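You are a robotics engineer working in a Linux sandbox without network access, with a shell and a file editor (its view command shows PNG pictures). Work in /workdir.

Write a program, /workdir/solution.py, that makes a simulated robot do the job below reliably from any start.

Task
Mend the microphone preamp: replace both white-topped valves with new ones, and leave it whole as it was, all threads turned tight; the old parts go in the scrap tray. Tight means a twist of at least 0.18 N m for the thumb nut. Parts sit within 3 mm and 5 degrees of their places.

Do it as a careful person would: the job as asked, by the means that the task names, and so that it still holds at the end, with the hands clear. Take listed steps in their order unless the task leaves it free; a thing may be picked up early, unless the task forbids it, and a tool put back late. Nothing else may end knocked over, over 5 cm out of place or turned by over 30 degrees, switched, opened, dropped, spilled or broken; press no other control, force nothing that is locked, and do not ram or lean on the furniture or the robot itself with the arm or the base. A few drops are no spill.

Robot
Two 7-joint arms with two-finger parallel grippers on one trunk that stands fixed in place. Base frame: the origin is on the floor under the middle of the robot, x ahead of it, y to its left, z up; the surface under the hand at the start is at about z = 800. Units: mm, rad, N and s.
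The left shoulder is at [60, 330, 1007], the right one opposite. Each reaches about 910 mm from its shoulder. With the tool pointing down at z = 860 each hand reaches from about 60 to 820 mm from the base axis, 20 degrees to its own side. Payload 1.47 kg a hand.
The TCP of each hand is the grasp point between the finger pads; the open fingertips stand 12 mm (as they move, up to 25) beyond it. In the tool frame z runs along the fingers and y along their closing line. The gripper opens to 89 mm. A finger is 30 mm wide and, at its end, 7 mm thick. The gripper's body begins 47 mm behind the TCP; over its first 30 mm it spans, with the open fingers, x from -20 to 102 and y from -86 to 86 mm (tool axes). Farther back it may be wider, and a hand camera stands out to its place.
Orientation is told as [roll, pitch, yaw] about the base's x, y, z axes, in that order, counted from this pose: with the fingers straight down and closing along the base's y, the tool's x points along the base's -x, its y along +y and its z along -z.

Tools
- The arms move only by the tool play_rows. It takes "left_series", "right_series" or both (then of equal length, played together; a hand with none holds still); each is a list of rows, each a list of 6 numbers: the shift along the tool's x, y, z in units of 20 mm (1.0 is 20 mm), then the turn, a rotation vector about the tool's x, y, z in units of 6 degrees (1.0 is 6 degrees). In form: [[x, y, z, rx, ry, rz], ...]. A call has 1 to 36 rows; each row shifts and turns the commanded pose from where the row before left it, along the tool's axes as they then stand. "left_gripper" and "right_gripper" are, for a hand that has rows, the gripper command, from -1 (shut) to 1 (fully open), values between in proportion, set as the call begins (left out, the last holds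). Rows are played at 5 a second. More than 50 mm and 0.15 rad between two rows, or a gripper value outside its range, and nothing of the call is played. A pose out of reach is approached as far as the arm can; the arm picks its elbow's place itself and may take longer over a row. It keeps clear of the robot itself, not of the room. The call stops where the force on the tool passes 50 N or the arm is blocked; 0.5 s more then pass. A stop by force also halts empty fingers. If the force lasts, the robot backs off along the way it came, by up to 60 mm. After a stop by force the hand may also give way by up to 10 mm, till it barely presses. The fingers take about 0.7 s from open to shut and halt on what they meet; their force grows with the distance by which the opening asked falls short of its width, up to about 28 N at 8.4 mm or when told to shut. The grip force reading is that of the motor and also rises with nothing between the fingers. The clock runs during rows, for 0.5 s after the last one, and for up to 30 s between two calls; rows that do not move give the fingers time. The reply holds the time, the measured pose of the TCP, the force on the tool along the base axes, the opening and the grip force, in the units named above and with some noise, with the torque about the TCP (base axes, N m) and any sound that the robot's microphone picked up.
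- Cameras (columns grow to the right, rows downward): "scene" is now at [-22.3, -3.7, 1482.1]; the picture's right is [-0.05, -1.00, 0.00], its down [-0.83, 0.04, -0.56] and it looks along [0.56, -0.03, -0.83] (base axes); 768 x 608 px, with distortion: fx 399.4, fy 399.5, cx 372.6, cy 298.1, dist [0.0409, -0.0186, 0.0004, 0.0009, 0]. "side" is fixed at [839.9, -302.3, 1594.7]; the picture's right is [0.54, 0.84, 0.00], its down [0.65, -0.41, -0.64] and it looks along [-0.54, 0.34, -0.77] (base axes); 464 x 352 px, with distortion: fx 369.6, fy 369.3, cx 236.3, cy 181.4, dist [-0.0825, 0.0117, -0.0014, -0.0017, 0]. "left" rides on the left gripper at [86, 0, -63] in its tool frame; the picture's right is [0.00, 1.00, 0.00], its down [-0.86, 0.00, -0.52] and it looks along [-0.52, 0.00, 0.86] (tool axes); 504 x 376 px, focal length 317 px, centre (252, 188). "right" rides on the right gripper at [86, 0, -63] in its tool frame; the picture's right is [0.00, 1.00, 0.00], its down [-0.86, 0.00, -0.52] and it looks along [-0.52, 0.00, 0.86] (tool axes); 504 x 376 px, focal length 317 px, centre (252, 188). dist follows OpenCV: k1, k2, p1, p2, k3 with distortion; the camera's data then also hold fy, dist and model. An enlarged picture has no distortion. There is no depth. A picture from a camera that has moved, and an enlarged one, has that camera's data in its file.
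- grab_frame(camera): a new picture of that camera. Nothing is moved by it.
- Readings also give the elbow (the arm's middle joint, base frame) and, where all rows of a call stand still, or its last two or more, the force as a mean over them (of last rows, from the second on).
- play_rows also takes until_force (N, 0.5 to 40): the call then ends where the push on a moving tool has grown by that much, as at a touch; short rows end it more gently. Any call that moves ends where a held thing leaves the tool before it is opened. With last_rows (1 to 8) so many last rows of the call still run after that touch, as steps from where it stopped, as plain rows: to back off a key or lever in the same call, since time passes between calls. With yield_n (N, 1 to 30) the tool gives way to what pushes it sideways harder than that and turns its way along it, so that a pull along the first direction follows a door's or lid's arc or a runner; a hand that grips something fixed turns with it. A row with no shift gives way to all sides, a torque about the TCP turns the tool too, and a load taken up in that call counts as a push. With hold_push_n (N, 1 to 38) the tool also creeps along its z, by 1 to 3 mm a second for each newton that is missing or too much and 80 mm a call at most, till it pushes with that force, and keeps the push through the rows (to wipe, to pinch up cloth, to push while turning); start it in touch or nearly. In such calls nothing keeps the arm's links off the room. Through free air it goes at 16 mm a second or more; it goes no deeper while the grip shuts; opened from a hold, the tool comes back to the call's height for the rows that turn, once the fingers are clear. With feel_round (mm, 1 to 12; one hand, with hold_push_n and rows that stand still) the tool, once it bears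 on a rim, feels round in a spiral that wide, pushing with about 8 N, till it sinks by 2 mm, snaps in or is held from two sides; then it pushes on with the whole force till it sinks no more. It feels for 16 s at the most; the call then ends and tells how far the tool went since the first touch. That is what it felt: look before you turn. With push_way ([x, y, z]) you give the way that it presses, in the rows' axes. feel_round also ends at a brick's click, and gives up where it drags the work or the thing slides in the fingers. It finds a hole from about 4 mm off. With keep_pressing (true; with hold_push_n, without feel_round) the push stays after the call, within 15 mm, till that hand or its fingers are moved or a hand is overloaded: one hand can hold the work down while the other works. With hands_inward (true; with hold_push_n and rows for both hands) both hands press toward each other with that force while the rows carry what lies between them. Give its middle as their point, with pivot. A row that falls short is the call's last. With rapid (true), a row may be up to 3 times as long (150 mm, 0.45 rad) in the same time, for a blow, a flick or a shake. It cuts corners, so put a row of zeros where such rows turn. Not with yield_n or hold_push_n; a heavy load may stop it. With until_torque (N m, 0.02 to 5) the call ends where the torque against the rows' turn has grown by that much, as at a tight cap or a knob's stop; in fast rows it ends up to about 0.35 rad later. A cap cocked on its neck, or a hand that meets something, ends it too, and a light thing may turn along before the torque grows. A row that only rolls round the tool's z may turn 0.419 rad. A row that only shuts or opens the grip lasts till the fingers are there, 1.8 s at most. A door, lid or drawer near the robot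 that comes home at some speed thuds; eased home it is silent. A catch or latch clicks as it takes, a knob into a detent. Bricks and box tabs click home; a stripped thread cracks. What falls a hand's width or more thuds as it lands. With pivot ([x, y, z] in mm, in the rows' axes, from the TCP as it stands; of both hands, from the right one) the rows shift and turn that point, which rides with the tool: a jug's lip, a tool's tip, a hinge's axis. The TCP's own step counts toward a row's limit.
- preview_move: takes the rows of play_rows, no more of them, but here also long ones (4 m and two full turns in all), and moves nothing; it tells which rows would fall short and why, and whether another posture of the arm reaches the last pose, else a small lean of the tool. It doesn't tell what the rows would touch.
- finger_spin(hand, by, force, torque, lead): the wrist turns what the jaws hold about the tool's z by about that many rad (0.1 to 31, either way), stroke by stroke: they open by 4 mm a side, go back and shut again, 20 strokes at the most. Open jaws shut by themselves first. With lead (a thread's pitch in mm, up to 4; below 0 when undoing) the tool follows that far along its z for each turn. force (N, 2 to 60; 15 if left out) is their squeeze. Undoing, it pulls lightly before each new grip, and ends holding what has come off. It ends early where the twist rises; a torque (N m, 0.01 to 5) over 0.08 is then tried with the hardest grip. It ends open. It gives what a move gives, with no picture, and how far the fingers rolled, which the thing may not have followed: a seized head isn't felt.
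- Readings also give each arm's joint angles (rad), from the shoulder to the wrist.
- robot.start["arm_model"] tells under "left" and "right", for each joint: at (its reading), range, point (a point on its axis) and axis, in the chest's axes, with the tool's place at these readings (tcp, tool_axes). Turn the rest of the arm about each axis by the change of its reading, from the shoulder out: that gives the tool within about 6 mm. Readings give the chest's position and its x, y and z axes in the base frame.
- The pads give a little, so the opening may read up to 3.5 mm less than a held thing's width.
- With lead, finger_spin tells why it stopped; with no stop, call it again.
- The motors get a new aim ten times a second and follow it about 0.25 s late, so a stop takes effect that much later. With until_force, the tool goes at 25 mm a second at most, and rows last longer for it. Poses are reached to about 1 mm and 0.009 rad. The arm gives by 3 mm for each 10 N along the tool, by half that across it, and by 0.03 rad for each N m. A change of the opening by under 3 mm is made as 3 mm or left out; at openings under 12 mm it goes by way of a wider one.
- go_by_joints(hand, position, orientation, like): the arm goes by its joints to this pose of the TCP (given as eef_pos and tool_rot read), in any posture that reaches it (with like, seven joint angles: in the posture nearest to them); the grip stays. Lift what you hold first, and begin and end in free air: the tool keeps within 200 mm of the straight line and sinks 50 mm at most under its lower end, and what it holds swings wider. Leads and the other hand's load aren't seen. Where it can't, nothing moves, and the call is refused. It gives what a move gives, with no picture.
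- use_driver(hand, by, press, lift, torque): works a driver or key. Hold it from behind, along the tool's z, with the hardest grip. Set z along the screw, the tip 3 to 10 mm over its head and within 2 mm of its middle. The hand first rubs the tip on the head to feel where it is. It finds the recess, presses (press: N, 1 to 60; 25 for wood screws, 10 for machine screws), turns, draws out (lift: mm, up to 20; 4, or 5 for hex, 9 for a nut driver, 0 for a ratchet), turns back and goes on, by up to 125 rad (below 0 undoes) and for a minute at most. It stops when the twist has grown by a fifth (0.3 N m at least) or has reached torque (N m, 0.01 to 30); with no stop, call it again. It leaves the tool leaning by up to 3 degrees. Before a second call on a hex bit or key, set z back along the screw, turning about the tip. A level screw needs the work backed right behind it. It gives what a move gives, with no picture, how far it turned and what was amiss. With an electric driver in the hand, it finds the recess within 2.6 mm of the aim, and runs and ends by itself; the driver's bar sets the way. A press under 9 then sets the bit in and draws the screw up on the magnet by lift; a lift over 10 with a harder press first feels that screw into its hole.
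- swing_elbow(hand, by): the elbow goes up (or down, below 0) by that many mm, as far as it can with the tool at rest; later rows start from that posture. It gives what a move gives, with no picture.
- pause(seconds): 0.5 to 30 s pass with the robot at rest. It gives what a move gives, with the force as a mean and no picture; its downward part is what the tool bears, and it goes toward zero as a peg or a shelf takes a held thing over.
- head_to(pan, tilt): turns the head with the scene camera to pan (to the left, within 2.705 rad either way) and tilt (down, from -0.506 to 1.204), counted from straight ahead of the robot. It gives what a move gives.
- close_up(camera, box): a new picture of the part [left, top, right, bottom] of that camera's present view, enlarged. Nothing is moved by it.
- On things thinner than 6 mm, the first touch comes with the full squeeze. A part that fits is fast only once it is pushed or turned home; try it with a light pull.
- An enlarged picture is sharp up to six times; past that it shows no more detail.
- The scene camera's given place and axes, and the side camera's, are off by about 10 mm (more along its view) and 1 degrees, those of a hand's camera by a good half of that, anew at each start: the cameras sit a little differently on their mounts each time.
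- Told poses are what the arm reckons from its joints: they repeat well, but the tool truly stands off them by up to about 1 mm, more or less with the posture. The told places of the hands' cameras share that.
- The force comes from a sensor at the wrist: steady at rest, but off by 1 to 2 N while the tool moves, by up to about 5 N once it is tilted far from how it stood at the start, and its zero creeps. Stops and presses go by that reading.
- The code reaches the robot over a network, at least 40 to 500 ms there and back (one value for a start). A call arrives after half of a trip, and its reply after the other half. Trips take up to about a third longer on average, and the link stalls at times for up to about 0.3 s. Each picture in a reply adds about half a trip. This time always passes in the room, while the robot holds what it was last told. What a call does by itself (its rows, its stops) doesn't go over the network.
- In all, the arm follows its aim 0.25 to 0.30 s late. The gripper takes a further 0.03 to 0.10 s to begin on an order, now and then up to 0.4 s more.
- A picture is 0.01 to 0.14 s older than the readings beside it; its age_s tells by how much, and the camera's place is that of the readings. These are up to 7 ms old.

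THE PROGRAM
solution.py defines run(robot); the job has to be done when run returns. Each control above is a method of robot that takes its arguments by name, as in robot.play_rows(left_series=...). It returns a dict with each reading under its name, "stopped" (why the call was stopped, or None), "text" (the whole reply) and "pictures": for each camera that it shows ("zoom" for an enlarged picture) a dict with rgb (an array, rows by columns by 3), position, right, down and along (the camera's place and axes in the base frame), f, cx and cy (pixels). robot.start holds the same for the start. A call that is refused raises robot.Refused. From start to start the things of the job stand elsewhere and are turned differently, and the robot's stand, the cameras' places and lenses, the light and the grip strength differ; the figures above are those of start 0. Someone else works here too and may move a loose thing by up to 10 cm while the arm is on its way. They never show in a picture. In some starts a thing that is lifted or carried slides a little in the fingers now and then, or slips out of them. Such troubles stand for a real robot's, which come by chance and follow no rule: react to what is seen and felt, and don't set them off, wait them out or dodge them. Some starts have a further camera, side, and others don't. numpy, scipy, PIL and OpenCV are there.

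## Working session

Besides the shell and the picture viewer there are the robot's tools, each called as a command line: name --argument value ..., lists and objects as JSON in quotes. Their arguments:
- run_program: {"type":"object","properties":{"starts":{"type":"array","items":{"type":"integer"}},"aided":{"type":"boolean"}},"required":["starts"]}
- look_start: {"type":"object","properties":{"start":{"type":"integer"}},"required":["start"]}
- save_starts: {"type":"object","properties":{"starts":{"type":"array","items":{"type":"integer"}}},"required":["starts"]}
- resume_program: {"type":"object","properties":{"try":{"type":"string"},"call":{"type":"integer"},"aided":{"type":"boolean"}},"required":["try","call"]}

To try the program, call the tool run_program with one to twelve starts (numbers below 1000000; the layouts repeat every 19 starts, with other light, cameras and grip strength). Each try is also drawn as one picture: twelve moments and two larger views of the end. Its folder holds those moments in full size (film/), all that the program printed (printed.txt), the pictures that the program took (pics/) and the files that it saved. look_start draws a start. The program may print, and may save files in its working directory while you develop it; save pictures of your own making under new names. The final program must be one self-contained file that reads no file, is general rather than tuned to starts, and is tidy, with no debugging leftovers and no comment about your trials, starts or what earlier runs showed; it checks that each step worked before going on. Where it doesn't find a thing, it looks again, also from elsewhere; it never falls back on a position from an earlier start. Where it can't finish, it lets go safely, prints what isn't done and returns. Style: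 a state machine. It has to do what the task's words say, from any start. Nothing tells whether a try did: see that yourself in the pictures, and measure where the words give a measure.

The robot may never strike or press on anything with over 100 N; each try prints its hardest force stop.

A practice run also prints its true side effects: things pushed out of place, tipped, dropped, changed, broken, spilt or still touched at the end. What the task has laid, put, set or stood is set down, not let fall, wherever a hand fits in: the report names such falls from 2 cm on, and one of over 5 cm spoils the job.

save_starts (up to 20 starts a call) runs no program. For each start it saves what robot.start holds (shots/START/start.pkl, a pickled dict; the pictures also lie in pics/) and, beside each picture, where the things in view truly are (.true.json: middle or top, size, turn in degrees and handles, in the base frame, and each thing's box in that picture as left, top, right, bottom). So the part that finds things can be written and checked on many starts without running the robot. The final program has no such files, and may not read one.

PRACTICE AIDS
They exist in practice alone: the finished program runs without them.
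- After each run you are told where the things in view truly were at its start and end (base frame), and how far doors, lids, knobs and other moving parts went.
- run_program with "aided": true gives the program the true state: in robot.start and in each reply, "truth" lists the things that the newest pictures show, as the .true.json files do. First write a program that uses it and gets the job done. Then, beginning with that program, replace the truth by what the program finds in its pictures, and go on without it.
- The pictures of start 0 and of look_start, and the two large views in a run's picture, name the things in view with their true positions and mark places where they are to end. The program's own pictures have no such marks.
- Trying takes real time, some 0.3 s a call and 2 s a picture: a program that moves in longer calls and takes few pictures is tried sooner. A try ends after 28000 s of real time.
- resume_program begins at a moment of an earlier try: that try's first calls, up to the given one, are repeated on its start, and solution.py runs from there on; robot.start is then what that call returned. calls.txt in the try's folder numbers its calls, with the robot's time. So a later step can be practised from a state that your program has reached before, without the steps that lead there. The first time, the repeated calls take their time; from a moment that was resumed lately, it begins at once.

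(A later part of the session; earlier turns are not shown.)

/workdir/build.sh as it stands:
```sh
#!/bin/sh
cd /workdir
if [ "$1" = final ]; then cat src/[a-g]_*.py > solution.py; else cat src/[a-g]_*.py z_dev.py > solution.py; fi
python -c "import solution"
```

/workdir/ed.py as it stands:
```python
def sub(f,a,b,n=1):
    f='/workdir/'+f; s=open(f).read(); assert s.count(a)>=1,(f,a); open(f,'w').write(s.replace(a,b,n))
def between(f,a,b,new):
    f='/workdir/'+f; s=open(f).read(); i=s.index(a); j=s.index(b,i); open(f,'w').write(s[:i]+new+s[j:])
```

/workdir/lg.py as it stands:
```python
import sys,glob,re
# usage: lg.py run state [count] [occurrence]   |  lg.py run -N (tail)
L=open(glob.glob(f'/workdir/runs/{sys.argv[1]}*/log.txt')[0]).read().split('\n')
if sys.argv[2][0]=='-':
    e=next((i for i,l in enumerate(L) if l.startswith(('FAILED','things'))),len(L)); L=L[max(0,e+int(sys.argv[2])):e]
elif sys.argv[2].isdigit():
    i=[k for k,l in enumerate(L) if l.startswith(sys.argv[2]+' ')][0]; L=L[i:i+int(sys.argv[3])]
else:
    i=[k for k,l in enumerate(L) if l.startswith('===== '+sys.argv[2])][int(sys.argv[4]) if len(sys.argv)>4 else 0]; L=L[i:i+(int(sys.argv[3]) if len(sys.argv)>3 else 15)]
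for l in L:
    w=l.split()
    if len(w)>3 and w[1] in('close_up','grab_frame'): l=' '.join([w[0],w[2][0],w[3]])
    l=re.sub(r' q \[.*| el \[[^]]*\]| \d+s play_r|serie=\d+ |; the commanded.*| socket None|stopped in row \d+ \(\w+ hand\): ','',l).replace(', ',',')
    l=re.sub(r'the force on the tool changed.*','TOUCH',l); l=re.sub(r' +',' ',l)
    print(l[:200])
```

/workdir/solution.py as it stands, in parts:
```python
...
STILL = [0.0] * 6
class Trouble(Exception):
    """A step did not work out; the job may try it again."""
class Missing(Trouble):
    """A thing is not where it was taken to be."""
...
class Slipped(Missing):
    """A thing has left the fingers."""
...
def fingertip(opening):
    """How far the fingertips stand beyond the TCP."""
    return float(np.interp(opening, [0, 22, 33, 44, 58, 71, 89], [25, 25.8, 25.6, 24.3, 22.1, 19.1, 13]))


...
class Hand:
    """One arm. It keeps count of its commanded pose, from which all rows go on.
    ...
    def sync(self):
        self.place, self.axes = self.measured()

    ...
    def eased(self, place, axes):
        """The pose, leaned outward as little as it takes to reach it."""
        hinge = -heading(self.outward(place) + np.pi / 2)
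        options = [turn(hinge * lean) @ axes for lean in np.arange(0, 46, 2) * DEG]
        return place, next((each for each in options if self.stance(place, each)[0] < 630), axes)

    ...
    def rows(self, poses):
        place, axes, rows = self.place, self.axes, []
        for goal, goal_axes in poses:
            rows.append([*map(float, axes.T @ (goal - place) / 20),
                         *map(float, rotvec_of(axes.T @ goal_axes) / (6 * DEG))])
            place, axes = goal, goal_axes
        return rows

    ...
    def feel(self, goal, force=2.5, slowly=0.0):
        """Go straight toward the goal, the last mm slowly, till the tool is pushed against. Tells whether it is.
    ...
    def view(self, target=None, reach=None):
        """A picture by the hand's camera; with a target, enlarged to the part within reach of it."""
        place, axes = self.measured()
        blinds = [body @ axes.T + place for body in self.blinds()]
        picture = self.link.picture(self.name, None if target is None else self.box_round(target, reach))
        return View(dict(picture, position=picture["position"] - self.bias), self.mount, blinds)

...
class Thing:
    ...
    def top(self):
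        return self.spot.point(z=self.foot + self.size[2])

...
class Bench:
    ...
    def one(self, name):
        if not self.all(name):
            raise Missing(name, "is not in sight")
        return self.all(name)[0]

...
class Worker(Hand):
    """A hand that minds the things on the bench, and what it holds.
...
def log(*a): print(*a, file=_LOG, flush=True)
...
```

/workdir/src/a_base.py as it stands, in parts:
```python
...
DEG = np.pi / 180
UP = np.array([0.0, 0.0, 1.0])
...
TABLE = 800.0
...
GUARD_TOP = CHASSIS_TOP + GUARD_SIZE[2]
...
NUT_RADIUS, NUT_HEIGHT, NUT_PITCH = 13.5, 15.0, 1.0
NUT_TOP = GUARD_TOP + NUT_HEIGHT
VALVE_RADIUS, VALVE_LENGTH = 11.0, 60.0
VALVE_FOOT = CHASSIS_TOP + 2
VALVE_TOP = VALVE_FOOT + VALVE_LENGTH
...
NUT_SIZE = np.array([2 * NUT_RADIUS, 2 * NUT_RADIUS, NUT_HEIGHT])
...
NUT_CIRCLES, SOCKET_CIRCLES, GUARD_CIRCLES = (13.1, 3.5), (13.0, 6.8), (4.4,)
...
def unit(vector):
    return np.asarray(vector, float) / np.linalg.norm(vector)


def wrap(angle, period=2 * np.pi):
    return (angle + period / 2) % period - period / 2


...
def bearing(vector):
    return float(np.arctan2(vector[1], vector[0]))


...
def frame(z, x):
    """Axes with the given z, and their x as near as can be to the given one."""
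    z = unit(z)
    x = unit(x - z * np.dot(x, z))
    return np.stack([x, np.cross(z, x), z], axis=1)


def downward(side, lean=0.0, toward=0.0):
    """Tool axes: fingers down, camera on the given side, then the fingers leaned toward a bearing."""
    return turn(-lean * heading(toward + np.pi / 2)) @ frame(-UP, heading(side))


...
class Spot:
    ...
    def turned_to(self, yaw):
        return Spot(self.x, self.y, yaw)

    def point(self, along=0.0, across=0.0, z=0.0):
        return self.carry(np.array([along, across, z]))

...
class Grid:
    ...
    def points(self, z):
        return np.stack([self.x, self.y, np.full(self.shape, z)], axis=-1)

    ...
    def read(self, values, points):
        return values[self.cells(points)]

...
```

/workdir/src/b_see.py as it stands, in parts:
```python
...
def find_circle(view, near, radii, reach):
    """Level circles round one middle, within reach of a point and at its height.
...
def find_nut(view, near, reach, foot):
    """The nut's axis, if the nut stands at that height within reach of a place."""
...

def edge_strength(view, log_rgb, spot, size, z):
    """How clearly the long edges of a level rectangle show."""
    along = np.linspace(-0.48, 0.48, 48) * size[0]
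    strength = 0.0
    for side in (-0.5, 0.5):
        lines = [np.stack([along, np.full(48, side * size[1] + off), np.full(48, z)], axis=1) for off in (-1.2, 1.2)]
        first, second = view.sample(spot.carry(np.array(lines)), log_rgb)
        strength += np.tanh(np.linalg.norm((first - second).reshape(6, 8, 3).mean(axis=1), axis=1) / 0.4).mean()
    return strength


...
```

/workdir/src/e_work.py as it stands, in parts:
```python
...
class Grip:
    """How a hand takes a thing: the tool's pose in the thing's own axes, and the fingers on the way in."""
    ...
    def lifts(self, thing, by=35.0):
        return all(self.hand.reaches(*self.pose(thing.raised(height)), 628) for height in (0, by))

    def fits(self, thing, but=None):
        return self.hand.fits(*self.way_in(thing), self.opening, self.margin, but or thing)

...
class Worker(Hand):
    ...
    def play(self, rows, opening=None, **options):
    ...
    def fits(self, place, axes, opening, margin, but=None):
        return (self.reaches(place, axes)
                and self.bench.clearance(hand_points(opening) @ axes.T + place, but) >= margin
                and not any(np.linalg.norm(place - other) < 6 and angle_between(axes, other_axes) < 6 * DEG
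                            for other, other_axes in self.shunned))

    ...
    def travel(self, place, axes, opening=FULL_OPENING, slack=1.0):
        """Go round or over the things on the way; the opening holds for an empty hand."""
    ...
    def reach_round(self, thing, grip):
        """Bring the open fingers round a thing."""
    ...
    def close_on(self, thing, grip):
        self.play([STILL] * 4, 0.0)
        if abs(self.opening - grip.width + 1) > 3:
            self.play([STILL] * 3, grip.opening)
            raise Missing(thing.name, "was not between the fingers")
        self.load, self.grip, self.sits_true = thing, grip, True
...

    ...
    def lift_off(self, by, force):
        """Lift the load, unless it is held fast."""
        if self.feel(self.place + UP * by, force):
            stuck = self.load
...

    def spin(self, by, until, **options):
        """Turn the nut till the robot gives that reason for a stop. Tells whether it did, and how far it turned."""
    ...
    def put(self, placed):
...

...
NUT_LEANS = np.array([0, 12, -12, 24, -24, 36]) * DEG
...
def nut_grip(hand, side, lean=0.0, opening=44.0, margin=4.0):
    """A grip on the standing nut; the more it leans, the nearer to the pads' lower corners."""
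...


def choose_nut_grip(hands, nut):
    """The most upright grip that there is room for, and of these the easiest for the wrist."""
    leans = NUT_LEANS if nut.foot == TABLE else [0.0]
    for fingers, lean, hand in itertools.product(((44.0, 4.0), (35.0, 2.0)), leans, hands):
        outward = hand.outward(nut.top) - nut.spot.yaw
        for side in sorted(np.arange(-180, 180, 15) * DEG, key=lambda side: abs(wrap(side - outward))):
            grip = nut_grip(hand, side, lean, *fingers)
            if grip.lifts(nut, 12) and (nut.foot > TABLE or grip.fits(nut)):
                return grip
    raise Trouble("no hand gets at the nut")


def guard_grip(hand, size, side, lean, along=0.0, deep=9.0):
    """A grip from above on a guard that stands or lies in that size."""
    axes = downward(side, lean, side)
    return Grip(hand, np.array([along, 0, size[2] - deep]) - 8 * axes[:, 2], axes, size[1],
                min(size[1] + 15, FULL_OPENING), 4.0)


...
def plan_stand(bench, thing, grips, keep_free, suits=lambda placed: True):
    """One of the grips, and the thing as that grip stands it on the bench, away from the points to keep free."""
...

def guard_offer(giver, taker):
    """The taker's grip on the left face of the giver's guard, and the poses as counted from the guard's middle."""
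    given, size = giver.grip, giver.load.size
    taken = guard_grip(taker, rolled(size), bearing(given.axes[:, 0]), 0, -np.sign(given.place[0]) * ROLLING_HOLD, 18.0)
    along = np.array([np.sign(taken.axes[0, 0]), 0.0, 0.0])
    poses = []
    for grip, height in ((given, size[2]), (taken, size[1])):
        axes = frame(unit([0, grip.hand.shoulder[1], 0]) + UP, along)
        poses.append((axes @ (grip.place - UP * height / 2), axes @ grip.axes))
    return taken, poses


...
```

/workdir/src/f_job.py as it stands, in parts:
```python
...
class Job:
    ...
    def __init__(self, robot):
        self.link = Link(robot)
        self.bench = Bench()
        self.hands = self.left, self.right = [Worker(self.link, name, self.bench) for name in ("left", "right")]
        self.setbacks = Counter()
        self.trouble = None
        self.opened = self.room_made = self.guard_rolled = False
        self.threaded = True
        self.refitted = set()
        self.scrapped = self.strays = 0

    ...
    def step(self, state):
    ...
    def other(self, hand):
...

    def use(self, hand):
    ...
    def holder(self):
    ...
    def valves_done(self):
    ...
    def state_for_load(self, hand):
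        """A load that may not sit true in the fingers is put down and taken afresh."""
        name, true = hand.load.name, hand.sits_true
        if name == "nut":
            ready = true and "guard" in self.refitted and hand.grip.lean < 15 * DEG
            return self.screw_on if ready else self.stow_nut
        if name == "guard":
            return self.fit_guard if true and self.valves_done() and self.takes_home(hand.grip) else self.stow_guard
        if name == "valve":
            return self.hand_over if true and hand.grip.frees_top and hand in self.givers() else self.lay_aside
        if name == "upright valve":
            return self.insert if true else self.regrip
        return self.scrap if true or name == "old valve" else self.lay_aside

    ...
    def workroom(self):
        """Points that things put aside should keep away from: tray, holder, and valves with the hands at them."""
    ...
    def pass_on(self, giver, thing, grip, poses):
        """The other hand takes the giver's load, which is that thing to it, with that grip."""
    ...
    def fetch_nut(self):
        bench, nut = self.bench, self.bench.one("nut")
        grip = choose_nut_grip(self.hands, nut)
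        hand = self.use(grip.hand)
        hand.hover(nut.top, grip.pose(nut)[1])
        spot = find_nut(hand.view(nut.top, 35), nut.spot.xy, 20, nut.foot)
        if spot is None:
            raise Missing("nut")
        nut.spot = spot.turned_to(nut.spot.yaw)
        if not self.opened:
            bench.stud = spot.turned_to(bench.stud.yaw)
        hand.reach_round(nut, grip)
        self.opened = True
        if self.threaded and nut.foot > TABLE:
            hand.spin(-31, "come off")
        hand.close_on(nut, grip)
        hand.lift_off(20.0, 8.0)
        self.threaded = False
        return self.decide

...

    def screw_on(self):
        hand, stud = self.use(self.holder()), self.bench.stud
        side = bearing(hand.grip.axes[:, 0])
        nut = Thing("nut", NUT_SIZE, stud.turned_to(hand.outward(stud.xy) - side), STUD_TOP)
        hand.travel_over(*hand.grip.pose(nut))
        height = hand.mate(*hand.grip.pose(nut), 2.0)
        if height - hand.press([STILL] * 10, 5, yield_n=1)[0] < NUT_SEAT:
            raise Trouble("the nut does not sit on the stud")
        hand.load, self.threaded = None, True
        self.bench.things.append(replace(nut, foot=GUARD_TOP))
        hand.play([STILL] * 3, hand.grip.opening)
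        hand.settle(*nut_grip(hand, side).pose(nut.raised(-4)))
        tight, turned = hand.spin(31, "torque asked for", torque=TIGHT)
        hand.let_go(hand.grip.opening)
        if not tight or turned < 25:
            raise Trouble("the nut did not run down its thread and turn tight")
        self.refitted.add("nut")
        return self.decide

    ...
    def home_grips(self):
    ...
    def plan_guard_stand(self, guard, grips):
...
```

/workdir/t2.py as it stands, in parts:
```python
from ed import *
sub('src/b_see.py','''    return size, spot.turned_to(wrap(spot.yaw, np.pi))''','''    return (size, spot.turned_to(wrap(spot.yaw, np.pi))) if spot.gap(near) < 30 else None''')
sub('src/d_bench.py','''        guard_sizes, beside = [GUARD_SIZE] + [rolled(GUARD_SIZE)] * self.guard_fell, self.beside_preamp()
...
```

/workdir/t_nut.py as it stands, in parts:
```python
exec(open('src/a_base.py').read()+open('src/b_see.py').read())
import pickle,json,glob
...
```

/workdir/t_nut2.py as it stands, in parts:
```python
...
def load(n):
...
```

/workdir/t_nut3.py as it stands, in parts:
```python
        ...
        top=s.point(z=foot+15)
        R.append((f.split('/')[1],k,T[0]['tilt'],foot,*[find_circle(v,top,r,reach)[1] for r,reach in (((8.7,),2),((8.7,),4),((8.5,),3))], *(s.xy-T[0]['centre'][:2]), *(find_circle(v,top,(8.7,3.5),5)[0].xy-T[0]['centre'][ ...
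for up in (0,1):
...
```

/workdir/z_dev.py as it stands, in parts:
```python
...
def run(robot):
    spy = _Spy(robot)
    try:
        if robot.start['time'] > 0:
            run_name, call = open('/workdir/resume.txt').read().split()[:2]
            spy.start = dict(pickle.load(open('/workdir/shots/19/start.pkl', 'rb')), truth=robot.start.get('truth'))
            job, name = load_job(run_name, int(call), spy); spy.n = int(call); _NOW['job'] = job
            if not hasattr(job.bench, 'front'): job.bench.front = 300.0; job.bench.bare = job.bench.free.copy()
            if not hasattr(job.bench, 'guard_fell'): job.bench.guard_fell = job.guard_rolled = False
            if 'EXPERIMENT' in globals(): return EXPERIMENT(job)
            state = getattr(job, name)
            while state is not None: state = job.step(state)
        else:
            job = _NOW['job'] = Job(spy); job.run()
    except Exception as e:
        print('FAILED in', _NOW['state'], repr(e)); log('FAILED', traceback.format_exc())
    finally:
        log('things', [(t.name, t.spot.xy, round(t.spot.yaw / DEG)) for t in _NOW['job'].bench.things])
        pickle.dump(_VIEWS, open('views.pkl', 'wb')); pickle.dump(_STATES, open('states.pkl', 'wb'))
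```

```bash
cd /workdir && python - <<'E'
from ed import *
sub('src/a_base.py','''NUT_TOP = GUARD_TOP + NUT_HEIGHT
''','''NUT_TOP = GUARD_TOP + NUT_HEIGHT
HUB_RADIUS, HUB_HEIGHT = 8.7, 4.5
''')
sub('src/b_see.py','''def edge_strength(view''','''def find_hub(view, nut_top):
    """The spot of the nut's hub, if the nut lies upside down and so shows it."""
    spot, _ = find_circle(view, nut_top, (HUB_RADIUS, NUT_CIRCLES[1]), 5)
    return spot if find_circle(view, spot.point(z=nut_top[2]), (HUB_RADIUS,), 1.5)[1] > 0.2 else None


def edge_strength(view''')
between('src/e_work.py','def choose_nut_grip','def guard_grip(','''def easiest_sides(hand, thing):
    """Sides for the camera in a thing's own axes, the easiest for the wrist first."""
    outward = hand.outward(thing.top) - thing.spot.yaw
    return sorted(np.arange(-180, 180, 15) * DEG, key=lambda side: abs(wrap(side - outward)))


def choose_nut_grip(hands, nut):
    """The most upright grip that there is room for."""
    leans = NUT_LEANS if nut.foot == TABLE else [0.0]
    for fingers, lean, hand in itertools.product(((44.0, 4.0), (35.0, 2.0)), leans, hands):
        for side in easiest_sides(hand, nut):
            grip = nut_grip(hand, side, lean, *fingers)
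            if grip.lifts(nut, 12) and (nut.foot > TABLE or grip.fits(nut)):
                return grip
    raise Trouble("no hand gets at the nut")


def hub_grip(hands, nut):
    """A grip on the hub of a nut that lies upside down, with the fingertips a little over its head; or None."""
    place = UP * (NUT_HEIGHT - HUB_HEIGHT + 2 + fingertip(2 * HUB_RADIUS))
    grips = (Grip(hand, place, downward(side), 2 * HUB_RADIUS, 23.0, 3.0)
             for hand in hands for side in easiest_sides(hand, nut))
    return next((grip for grip in grips if grip.lifts(nut, 12) and grip.fits(nut)), None)


''')
sub('src/e_work.py','''def guard_offer(giver''','''def nut_offer(giver, taker):
    """The taker's grip on the head of the giver's nut, and the two hands' poses as counted from the nut's middle."""
    taken = Grip(taker, UP * (HUB_HEIGHT + 3 + fingertip(NUT_SIZE[1])), downward(0.0), NUT_SIZE[1], 36.0)
    poses = []
    for hand, distance in ((giver, giver.grip.place[2] - 2), (taker, taken.place[2])):
        back = unit([0, hand.shoulder[1], 0])
        poses.append((back * (distance - NUT_HEIGHT / 2), frame(-back, UP)))
    return taken, poses


def guard_offer(giver''')
sub('src/f_job.py','self.opened = self.room_made = self.guard_rolled = False','self.opened = self.room_made = self.guard_rolled = self.nut_upended = False')
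between('src/f_job.py','        spot = find_nut(hand.view(nut.top, 35)','    def screw_on','''        view = hand.view(nut.top, 35)
        spot = find_nut(view, nut.spot.xy, 20, nut.foot)
        if spot is None:
            raise Missing("nut")
        hub = None if self.threaded else find_hub(view, spot.point(z=nut.top[2]))
        nut.spot, self.nut_upended = (hub or spot).turned_to(nut.spot.yaw), hub is not None
        if self.nut_upended and hub_grip(self.hands, nut):
            return self.turn_nut_over
        if not self.opened:
            bench.stud = spot.turned_to(bench.stud.yaw)
        hand.reach_round(nut, grip)
        self.opened = True
        if self.threaded and nut.foot > TABLE:
            hand.spin(-31, "come off")
        hand.close_on(nut, grip)
        hand.lift_off(20.0, 8.0)
        self.threaded = False
        return self.decide

    def turn_nut_over(self):
        """Pass a nut that fell on its head to the other hand, which takes it from the opposite side."""
        nut = self.bench.one("nut")
        grip = hub_grip(self.hands, nut)
        giver, taker = self.use(grip.hand), self.other(grip.hand)
        giver.reach_round(nut, grip)
        giver.feel(giver.place - UP * 5, slowly=5.0)
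        giver.close_on(nut, grip)
        giver.lift_off(20.0, 8.0)
        self.pass_on(giver, nut, *nut_offer(giver, taker))
        self.nut_upended = taker.sits_true = False
        return self.decide

    def stow_nut(self):
        hand, guard, keep_free = self.use(self.holder()), self.bench.one("guard"), self.workroom()
        if not self.valves_done() and guard.foot > TABLE:
            keep_free = np.vstack([keep_free, self.plan_guard_stand(guard, self.home_grips())[1].points()])
        hand.load.spot = hand.load.spot.turned_to(bearing(hand.axes[:, 0]))
        leans = NUT_LEANS[:2] if hand.grip.lean < 5 * DEG else [np.arcsin(hand.grip.axes[2, 0])]
        grips = [replace(nut_grip(hand, 0, lean), width=hand.grip.width) for lean in leans]
        hand.grip, placed = plan_stand(self.bench, hand.load, grips, keep_free,
                                       lambda placed: not self.nut_upended or hub_grip(self.hands, placed))
        hand.put(placed)
        return self.decide

''')
sub('src/f_job.py','''ready = true and "guard" in self.refitted and hand.grip.lean < 15 * DEG''','''ready = true and "guard" in self.refitted and hand.grip.lean < 15 * DEG and not self.nut_upended''')
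sub('z_dev.py',"            if 'EXPERIMENT' in","            if not hasattr(job, 'nut_upended'): job.nut_upended = False\n            if 'EXPERIMENT' in")
s=open('t_nut3.py').read()
s=s.replace("*[find_circle(v,top,r,reach)[1] for r,reach in (((8.7,),2),((8.7,),4),((8.5,),3))]","find_circle(v,find_circle(v,top,(8.7,3.5),5)[0].point(z=top[2]),(8.7,),1.5)[1], find_circle(v,top,(8.7,3.5),5)[1], find_circle(v,top,NUT_CIRCLES,7)[1]")
open('t_nut3.py','w').write(s)
E
python t_nut3.py
cat > ex_flip.py <<'E'
def EXPERIMENT(job):
    hand = job.holder()
    if hand is not None:
        rng = np.random.default_rng(1)
        H = rng.uniform(30, 150); side = hand.outward(np.array([660., 30.])) + rng.uniform(-1, 1); lean = rng.uniform(0, 14) * DEG
        hand.travel(*hand.eased(np.array([680., 30., 830 + H]), downward(side, lean, hand.outward(np.array([660., 30.])))))
        hand.load = None
        hand.play([[rng.uniform(-.3, .3), rng.uniform(-.3, .3), 0, 0, 0, 0]] * 3 + [STILL] * 5, 34); hand.sync()
    job.trouble = Slipped('nut'); state = job.recover
    while state is not None: state = job.step(state)
E
./build.sh && cat ex_flip.py >> solution.py; awk 'length>120 {print FILENAME": "FNR}' src/*.py
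```

```text
upended 0 79 min [-0.    0.18  0.37 -2.37 -1.79 -2.07 -1.85] max [0.07 0.39 0.8  2.   2.44 2.05 2.48]
upended 1 4 min [ 0.33  0.55  0.44  0.06  1.52 -0.57  1.51] max [ 0.47  0.72  0.6   0.73  2.15 -0.23  1.88]
('037_start108', 0, 180, np.float64(800.0)) [ 0.42  0.58  0.52  0.73  1.65 -0.23  1.51]
('037_start108', 1, 180, np.float64(800.0)) [ 0.47  0.72  0.53  0.06  1.52 -0.24  1.67]
('037_start108', 3, 180, np.float64(800.0)) [ 0.33  0.55  0.44  0.48  2.15 -0.57  1.65]
('037_start108', 6, 180, np.float64(800.0)) [ 0.45  0.69  0.6   0.24  1.81 -0.44  1.88]
```

resume_program --try "034_start108" --call 342 --aided true

```text
start 108: the program ran to its end; ended at 1202 s after 107 calls; force stops 0; side effects: none; picture: runs/038_start108/film.png
truly, at the start (base frame, mm): microphone preamp middle [515.0, -69.0, 869.0], turned 180.0 degrees; valve guard middle [515.0, -44.0, 889.0], turned 180.0 degrees; silver-topped valve middle [698.0, 93.0, 811.0], turned 106.0 degrees; silver-topped valve middle [620.0, 132.0, 811.0], turned 141.0 degrees; thumb nut middle [515.0, -44.0, 934.0], turned 180.0 degrees; scrap tray top [455.0, 70.0, 803.0], turned 180.0 degrees; soldering iron middle [452.0, -302.0, 841.0], turned -90.0 degrees; soldering iron cord middle [397.0, -270.0, 809.0]; soldering iron rest middle [450.0, -300.0, 825.0], turned -90.0 degrees; circuit board middle [610.0, -220.0, 850.0], turned 180.0 degrees; scrap tray middle [455.0, 70.0, 815.0], turned 180.0 degrees; tip temperature knob middle [452.0, -451.0, 846.0], turned to 0.0 degrees (shut 0.0, open 270.0); circuit board holder middle [610.0, -220.0, 823.0], turned 180.0 degrees; soldering station power switch middle [520.0, -449.0, 841.0], turned to -0.0 degrees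 (shut 0.0, open 48.0)
truly, at the end (base frame, mm): microphone preamp middle [515.0, -68.0, 869.0], turned -180.0 degrees; valve guard middle [514.0, -43.0, 889.0], turned -180.0 degrees; thumb nut middle [515.0, -44.0, 934.0], turned -162.0 degrees; white-topped valve middle [480.0, 69.0, 814.0], turned -180.0 degrees; white-topped valve middle [429.0, 64.0, 814.0], turned 165.0 degrees; scrap tray top [455.0, 70.0, 803.0], turned -180.0 degrees; soldering iron cord middle [397.0, -270.0, 809.0]; soldering iron middle [452.0, -302.0, 841.0], turned -90.0 degrees; soldering iron rest middle [450.0, -300.0, 825.0], turned -90.0 degrees; tip temperature knob middle [452.0, -451.0, 846.0], turned to 0.0 degrees (shut 0.0, open 270.0); soldering station power switch middle [520.0, -449.0, 841.0], turned to -0.0 degrees (shut 0.0, open 48.0); soldering station middle [480.0, -530.0, 857.0], turned 180.0 degrees
truly, parts that move: tip temperature knob turns from 0 (shut) to 270 (open) degrees: 0 at the start, 0 to 0 on the way, 0 at the end; soldering station power switch turns from 0 (shut) to 48 (open) degrees: -0 at the start, -0 to -0 on the way, -0 at the end; lead tester test button slides from 0 (shut) to 3 (open) mm: -0 at the start, -0 to -0 on the way, -0 at the end
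The preamp is mended.
```

```bash
cd /workdir && grep "=====" runs/038_start108/log.txt | tr '\n' ';'; echo; python lg.py 038 turn_nut_over 60; grep -o "thumbnut[^ ]*" runs/038_start108/log.txt | uniq
```

```text
===== recover call 345 ssss;===== inspect call 347 ssss;===== survey call 351 ssss;===== fetch_nut call 366 ssss;===== turn_nut_over call 370 ssss;===== stow_nut call 400 ssss;===== fetch_nut call 417 ssss;===== screw_on call 426 ssss;===== finish call 446 ssss;
===== turn_nut_over call 370 ssss
371 l gripp=-0.48 [662.9,109.2,850.6] w 23.1 F [0.1,-0.8,0.1] 
372 l [662.8,109.2,850.7] w 23.1 F [0.0,-0.9,0.2] 
373 l [663.9,109.8,850.9] w 23.1 F [0.1,-0.7,-0.3] 
374 l force=4.0 [663.5,109.3,837.2] w 23.1 F [0.0,-0.7,-0.3] 
375 l force=2.5 [663.5,109.3,836.2] w 23.1 F [-0.1,-0.4,0.3] TOUCH
376 l force=2.5 [663.6,109.2,836.2] w 23.1 F [0.0,-0.8,0.1] TOUCH
377 l gripp=-1.0 [663.5,109.0,836.4] w 18.0 F [-0.2,-1.2,0.3] 
378 l force=8.0 [663.4,109.5,855.6] w 18.0 F [-0.2,-0.6,-0.5] 
379 l [632.7,97.9,891.3] w 18.0 F [-0.2,-0.6,-0.3] 
380 l [590.3,81.8,924.8] w 18.0 F [0.0,-0.6,-0.5] 
381 l [554.3,66.9,955.3] w 18.0 F [0.2,-0.7,-0.6] 
382 938s swing_ l by=127.09 [554.2,67.1,954.4] w 18.0 F [0.4,-1.0,-0.5] 
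383 l [518.5,53.3,986.0] w 18.0 F [0.3,-0.6,-0.5] 
384 941s swing_ l by=94.82 [518.2,52.9,985.6] w 18.0 F [0.5,-0.9,-0.9] 
385 l [500.3,46.4,999.9] w 18.0 F [0.3,-0.7,-0.7] 
386 l [500.3,46.4,999.8] w 18.0 F [0.3,-0.7,-0.7] 
387 l [500.3,46.4,999.8] w 18.0 F [0.3,-0.7,-0.7] 
388 r gripp=-0.01 [298.3,-259.1,1077.4] w 44.4 F [0.0,1.0,0.0] 
389 949s swing_ r by=-42.93 [298.1,-258.8,1077.5] w 44.4 F [0.6,0.7,-0.4] 
390 r gripp=-0.01 [381.9,-197.1,1044.9] w 44.4 F [-0.3,1.0,-0.2] 
391 952s swing_ r by=-46.1 [381.3,-197.3,1045.7] w 44.4 F [0.3,1.1,0.1] 
392 r gripp=-0.01 [464.1,-135.3,1014.5] w 44.4 F [0.2,1.1,0.3] 
393 955s swing_ r by=-58.73 [463.5,-135.2,1013.6] w 44.4 F [0.0,1.4,-0.1] 
394 r gripp=-0.01 [499.4,-109.8,1000.3] w 44.4 F [-0.2,1.2,0.3] 
395 r [498.9,-54.8,1000.3] w 44.4 F [-0.1,1.4,0.4] 
396 r [499.1,-53.7,1000.1] w 44.4 F [0.0,1.3,0.1] 
397 r force=4.0 [499.8,-8.3,999.4] w 44.4 F [0.0,1.2,0.1] 
398 r gripp=-1.0 [499.9,-8.7,999.2] w 26.4 F [-0.3,1.3,0.4] 
399 l gripp=-0.2 [500.0,46.4,999.9] w 35.6 F [0.2,-0.5,-0.1] 
400 l [499.7,116.4,999.9] w 35.6 F [0.1,-0.7,0.0] 
===== stow_nut call 400 ssss
401 l gripp=1.0 [465.9,161.9,1015.3] w 88.9 F [0.3,-0.5,-0.6] 
402 l gripp=1.0 [416.7,230.9,1039.1] w 88.4 F [-0.2,-0.4,-0.5] 
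403 l gripp=1.0 [366.3,298.4,1063.4] w 88.4 F [-0.2,-0.6,-0.1] 
404 l gripp=1.0 [315.8,366.4,1088.0] w 88.4 F [0.0,-0.4,-0.1] 
405 l gripp=1.0 [290.8,401.0,1099.3] w 88.4 F [-0.1,-0.5,-0.3] 
406 981s go_by_ l [290.9,401.3,1098.8] w 88.4 F [-0.1,-0.4,-0.1] 
407 r [549.7,-27.5,987.4] w 26.0 F [-0.2,1.5,-0.1] 
408 r [624.9,-55.9,968.5] w 26.0 F [0.0,1.1,0.1] 
409 987s swing_ r by=55.59 [624.6,-55.4,968.4] w 26.0 F [0.0,1.2,0.2] 
410 r [687.9,-80.3,952.0] w 26.0 F [0.5,0.6,-0.2] 
411 990s swing_ r by=26.6 [687.6,-79.3,952.2] w 26.0 F [0.2,0.5,-0.1] 
412 r [687.4,-80.0,851.5] w 26.0 F [0.5,0.4,-0.1] 
413 r [687.4,-80.1,851.8] w 26.0 F [0.2,0.5,-0.1] 
414 r force=2.5 [687.7,-79.7,836.2] w 26.0 F [0.1,0.8,0.7] TOUCH
415 r force=2.5 [687.0,-79.9,835.9] w 26.0 F [0.6,0.3,0.6] TOUCH
416 r gripp=-0.01 [687.1,-79.8,835.1] w 44.4 F [0.6,0.3,0.0] 
417 r [687.1,-80.4,875.5] w 44.4 F [0.5,0.1,-0.2] 
===== fetch_nut call 417 ssss
418 r gripp=0.57 [686.9,-79.7,894.5] w 70.4 F [0.4,0.7,0.1] 
419 r gripp=0.57 [687.5,-79.7,889.1] w 70.4 F [0.3,0.5,0.0] 
420 r #7
421 r gripp=-0.01 [685.4,-81.0,848.5] w 44.4 F [0.2,0.4,0.4] 
422 r [685.4,-81.0,848.5] w 44.4 F [0.2,0.4,0.3] 
423 r [685.8,-80.0,849.4] w 44.4 F [0.2,0.8,-0.3] 
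424 r force=4.0 [685.9,-80.3,827.9] w 44.4 F [0.8,0.4,-0.1] 
425 r gripp=-1.0 [686.0,-80.4,828.3] w 26.8 F [0.6,0.2,0.4] 
426 r force=8.0 [685.8,-79.9,847.9] w 26.8 F [0.4,0.6,-0.3] 
===== screw_on call 426 ssss
thumbnut[663,108,807]y-100.0t180
thumbnut[686,-81,807]y-166.0t0
```

View /workdir/runs/038_start108/film.png

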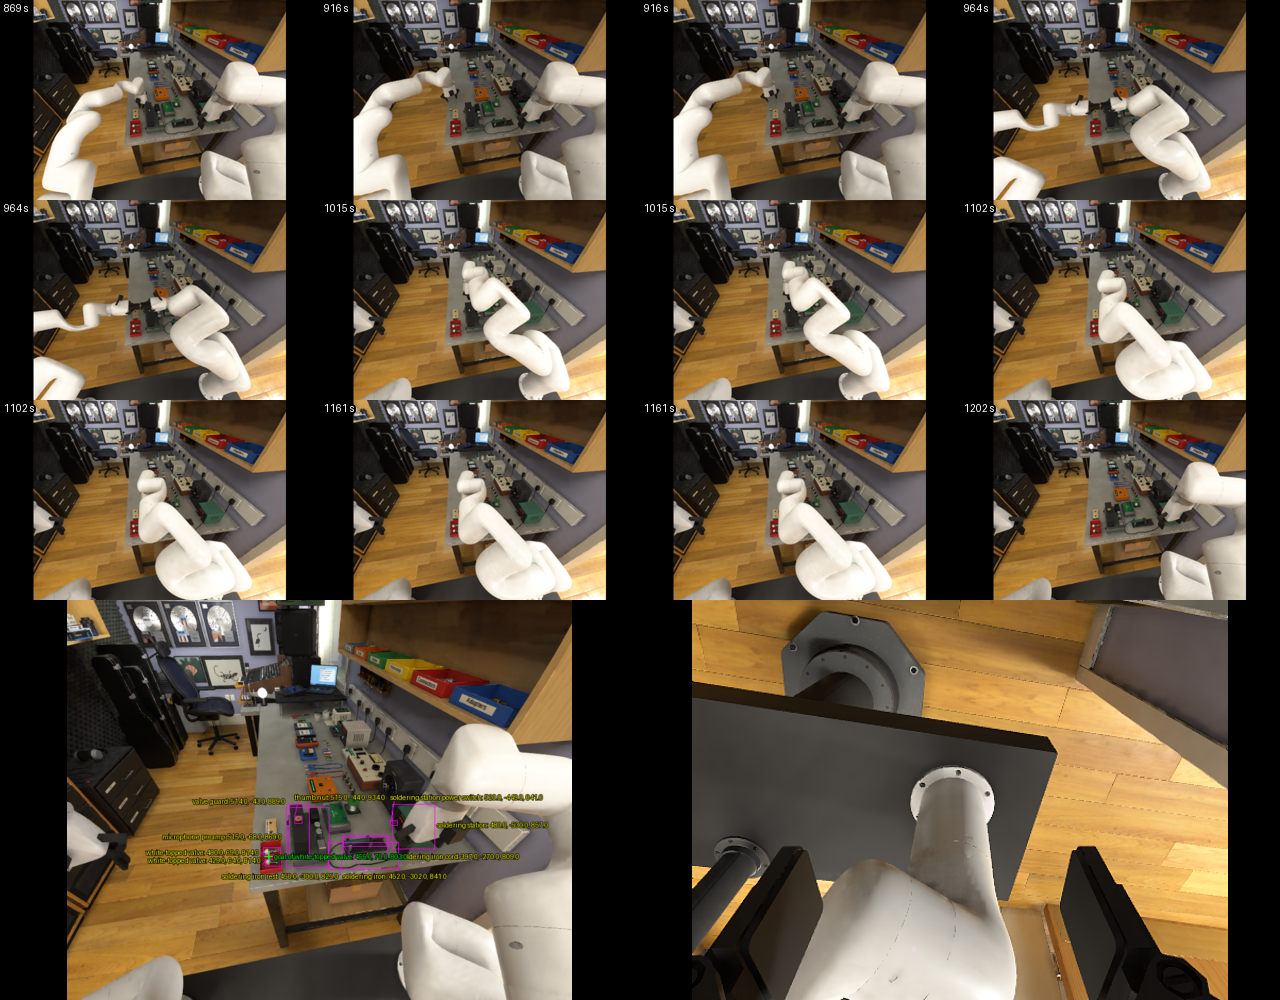

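```bash
cd /workdir && cat > ex_inject.py <<'E'

_play = Worker.play
_INJ = dict(rng=None, count=0)
def _inject(self, rows, opening=None, **options):
    if _INJ['rng'] is None:
        _INJ['rng'] = np.random.default_rng(int(abs(self.link.robot.start['left_eef_pos'][0] * 1000)))
        _INJ['phase'] = 'stow_nut' if _INJ['rng'].random() < 0.35 else 'screw_on'
        _INJ['at'] = _INJ['rng'].integers(1, 3)
    if self.load is not None and self.load.name == 'nut' and _NOW['state'] == _INJ['phase'] and not options:
        _INJ['count'] += 1
        if _INJ['count'] == _INJ['at']:
            k = int(_INJ['rng'].integers(1, max(2, len(rows) - 1)))
            Hand.play(self, rows[:k]); print('INJECT', _INJ['phase'], self.read('eef_pos')); log('INJECT')
            Hand.play(self, (rows[k:k + 1] or [STILL]) + [STILL] * 3, 33.0)
            return _play(self, [STILL] * 4, 0.0)
    return _play(self, rows, opening, **options)
Worker.play = _inject
E
./build.sh && cat ex_inject.py >> solution.py && python -c "import solution"
```

```text
(no output)
```

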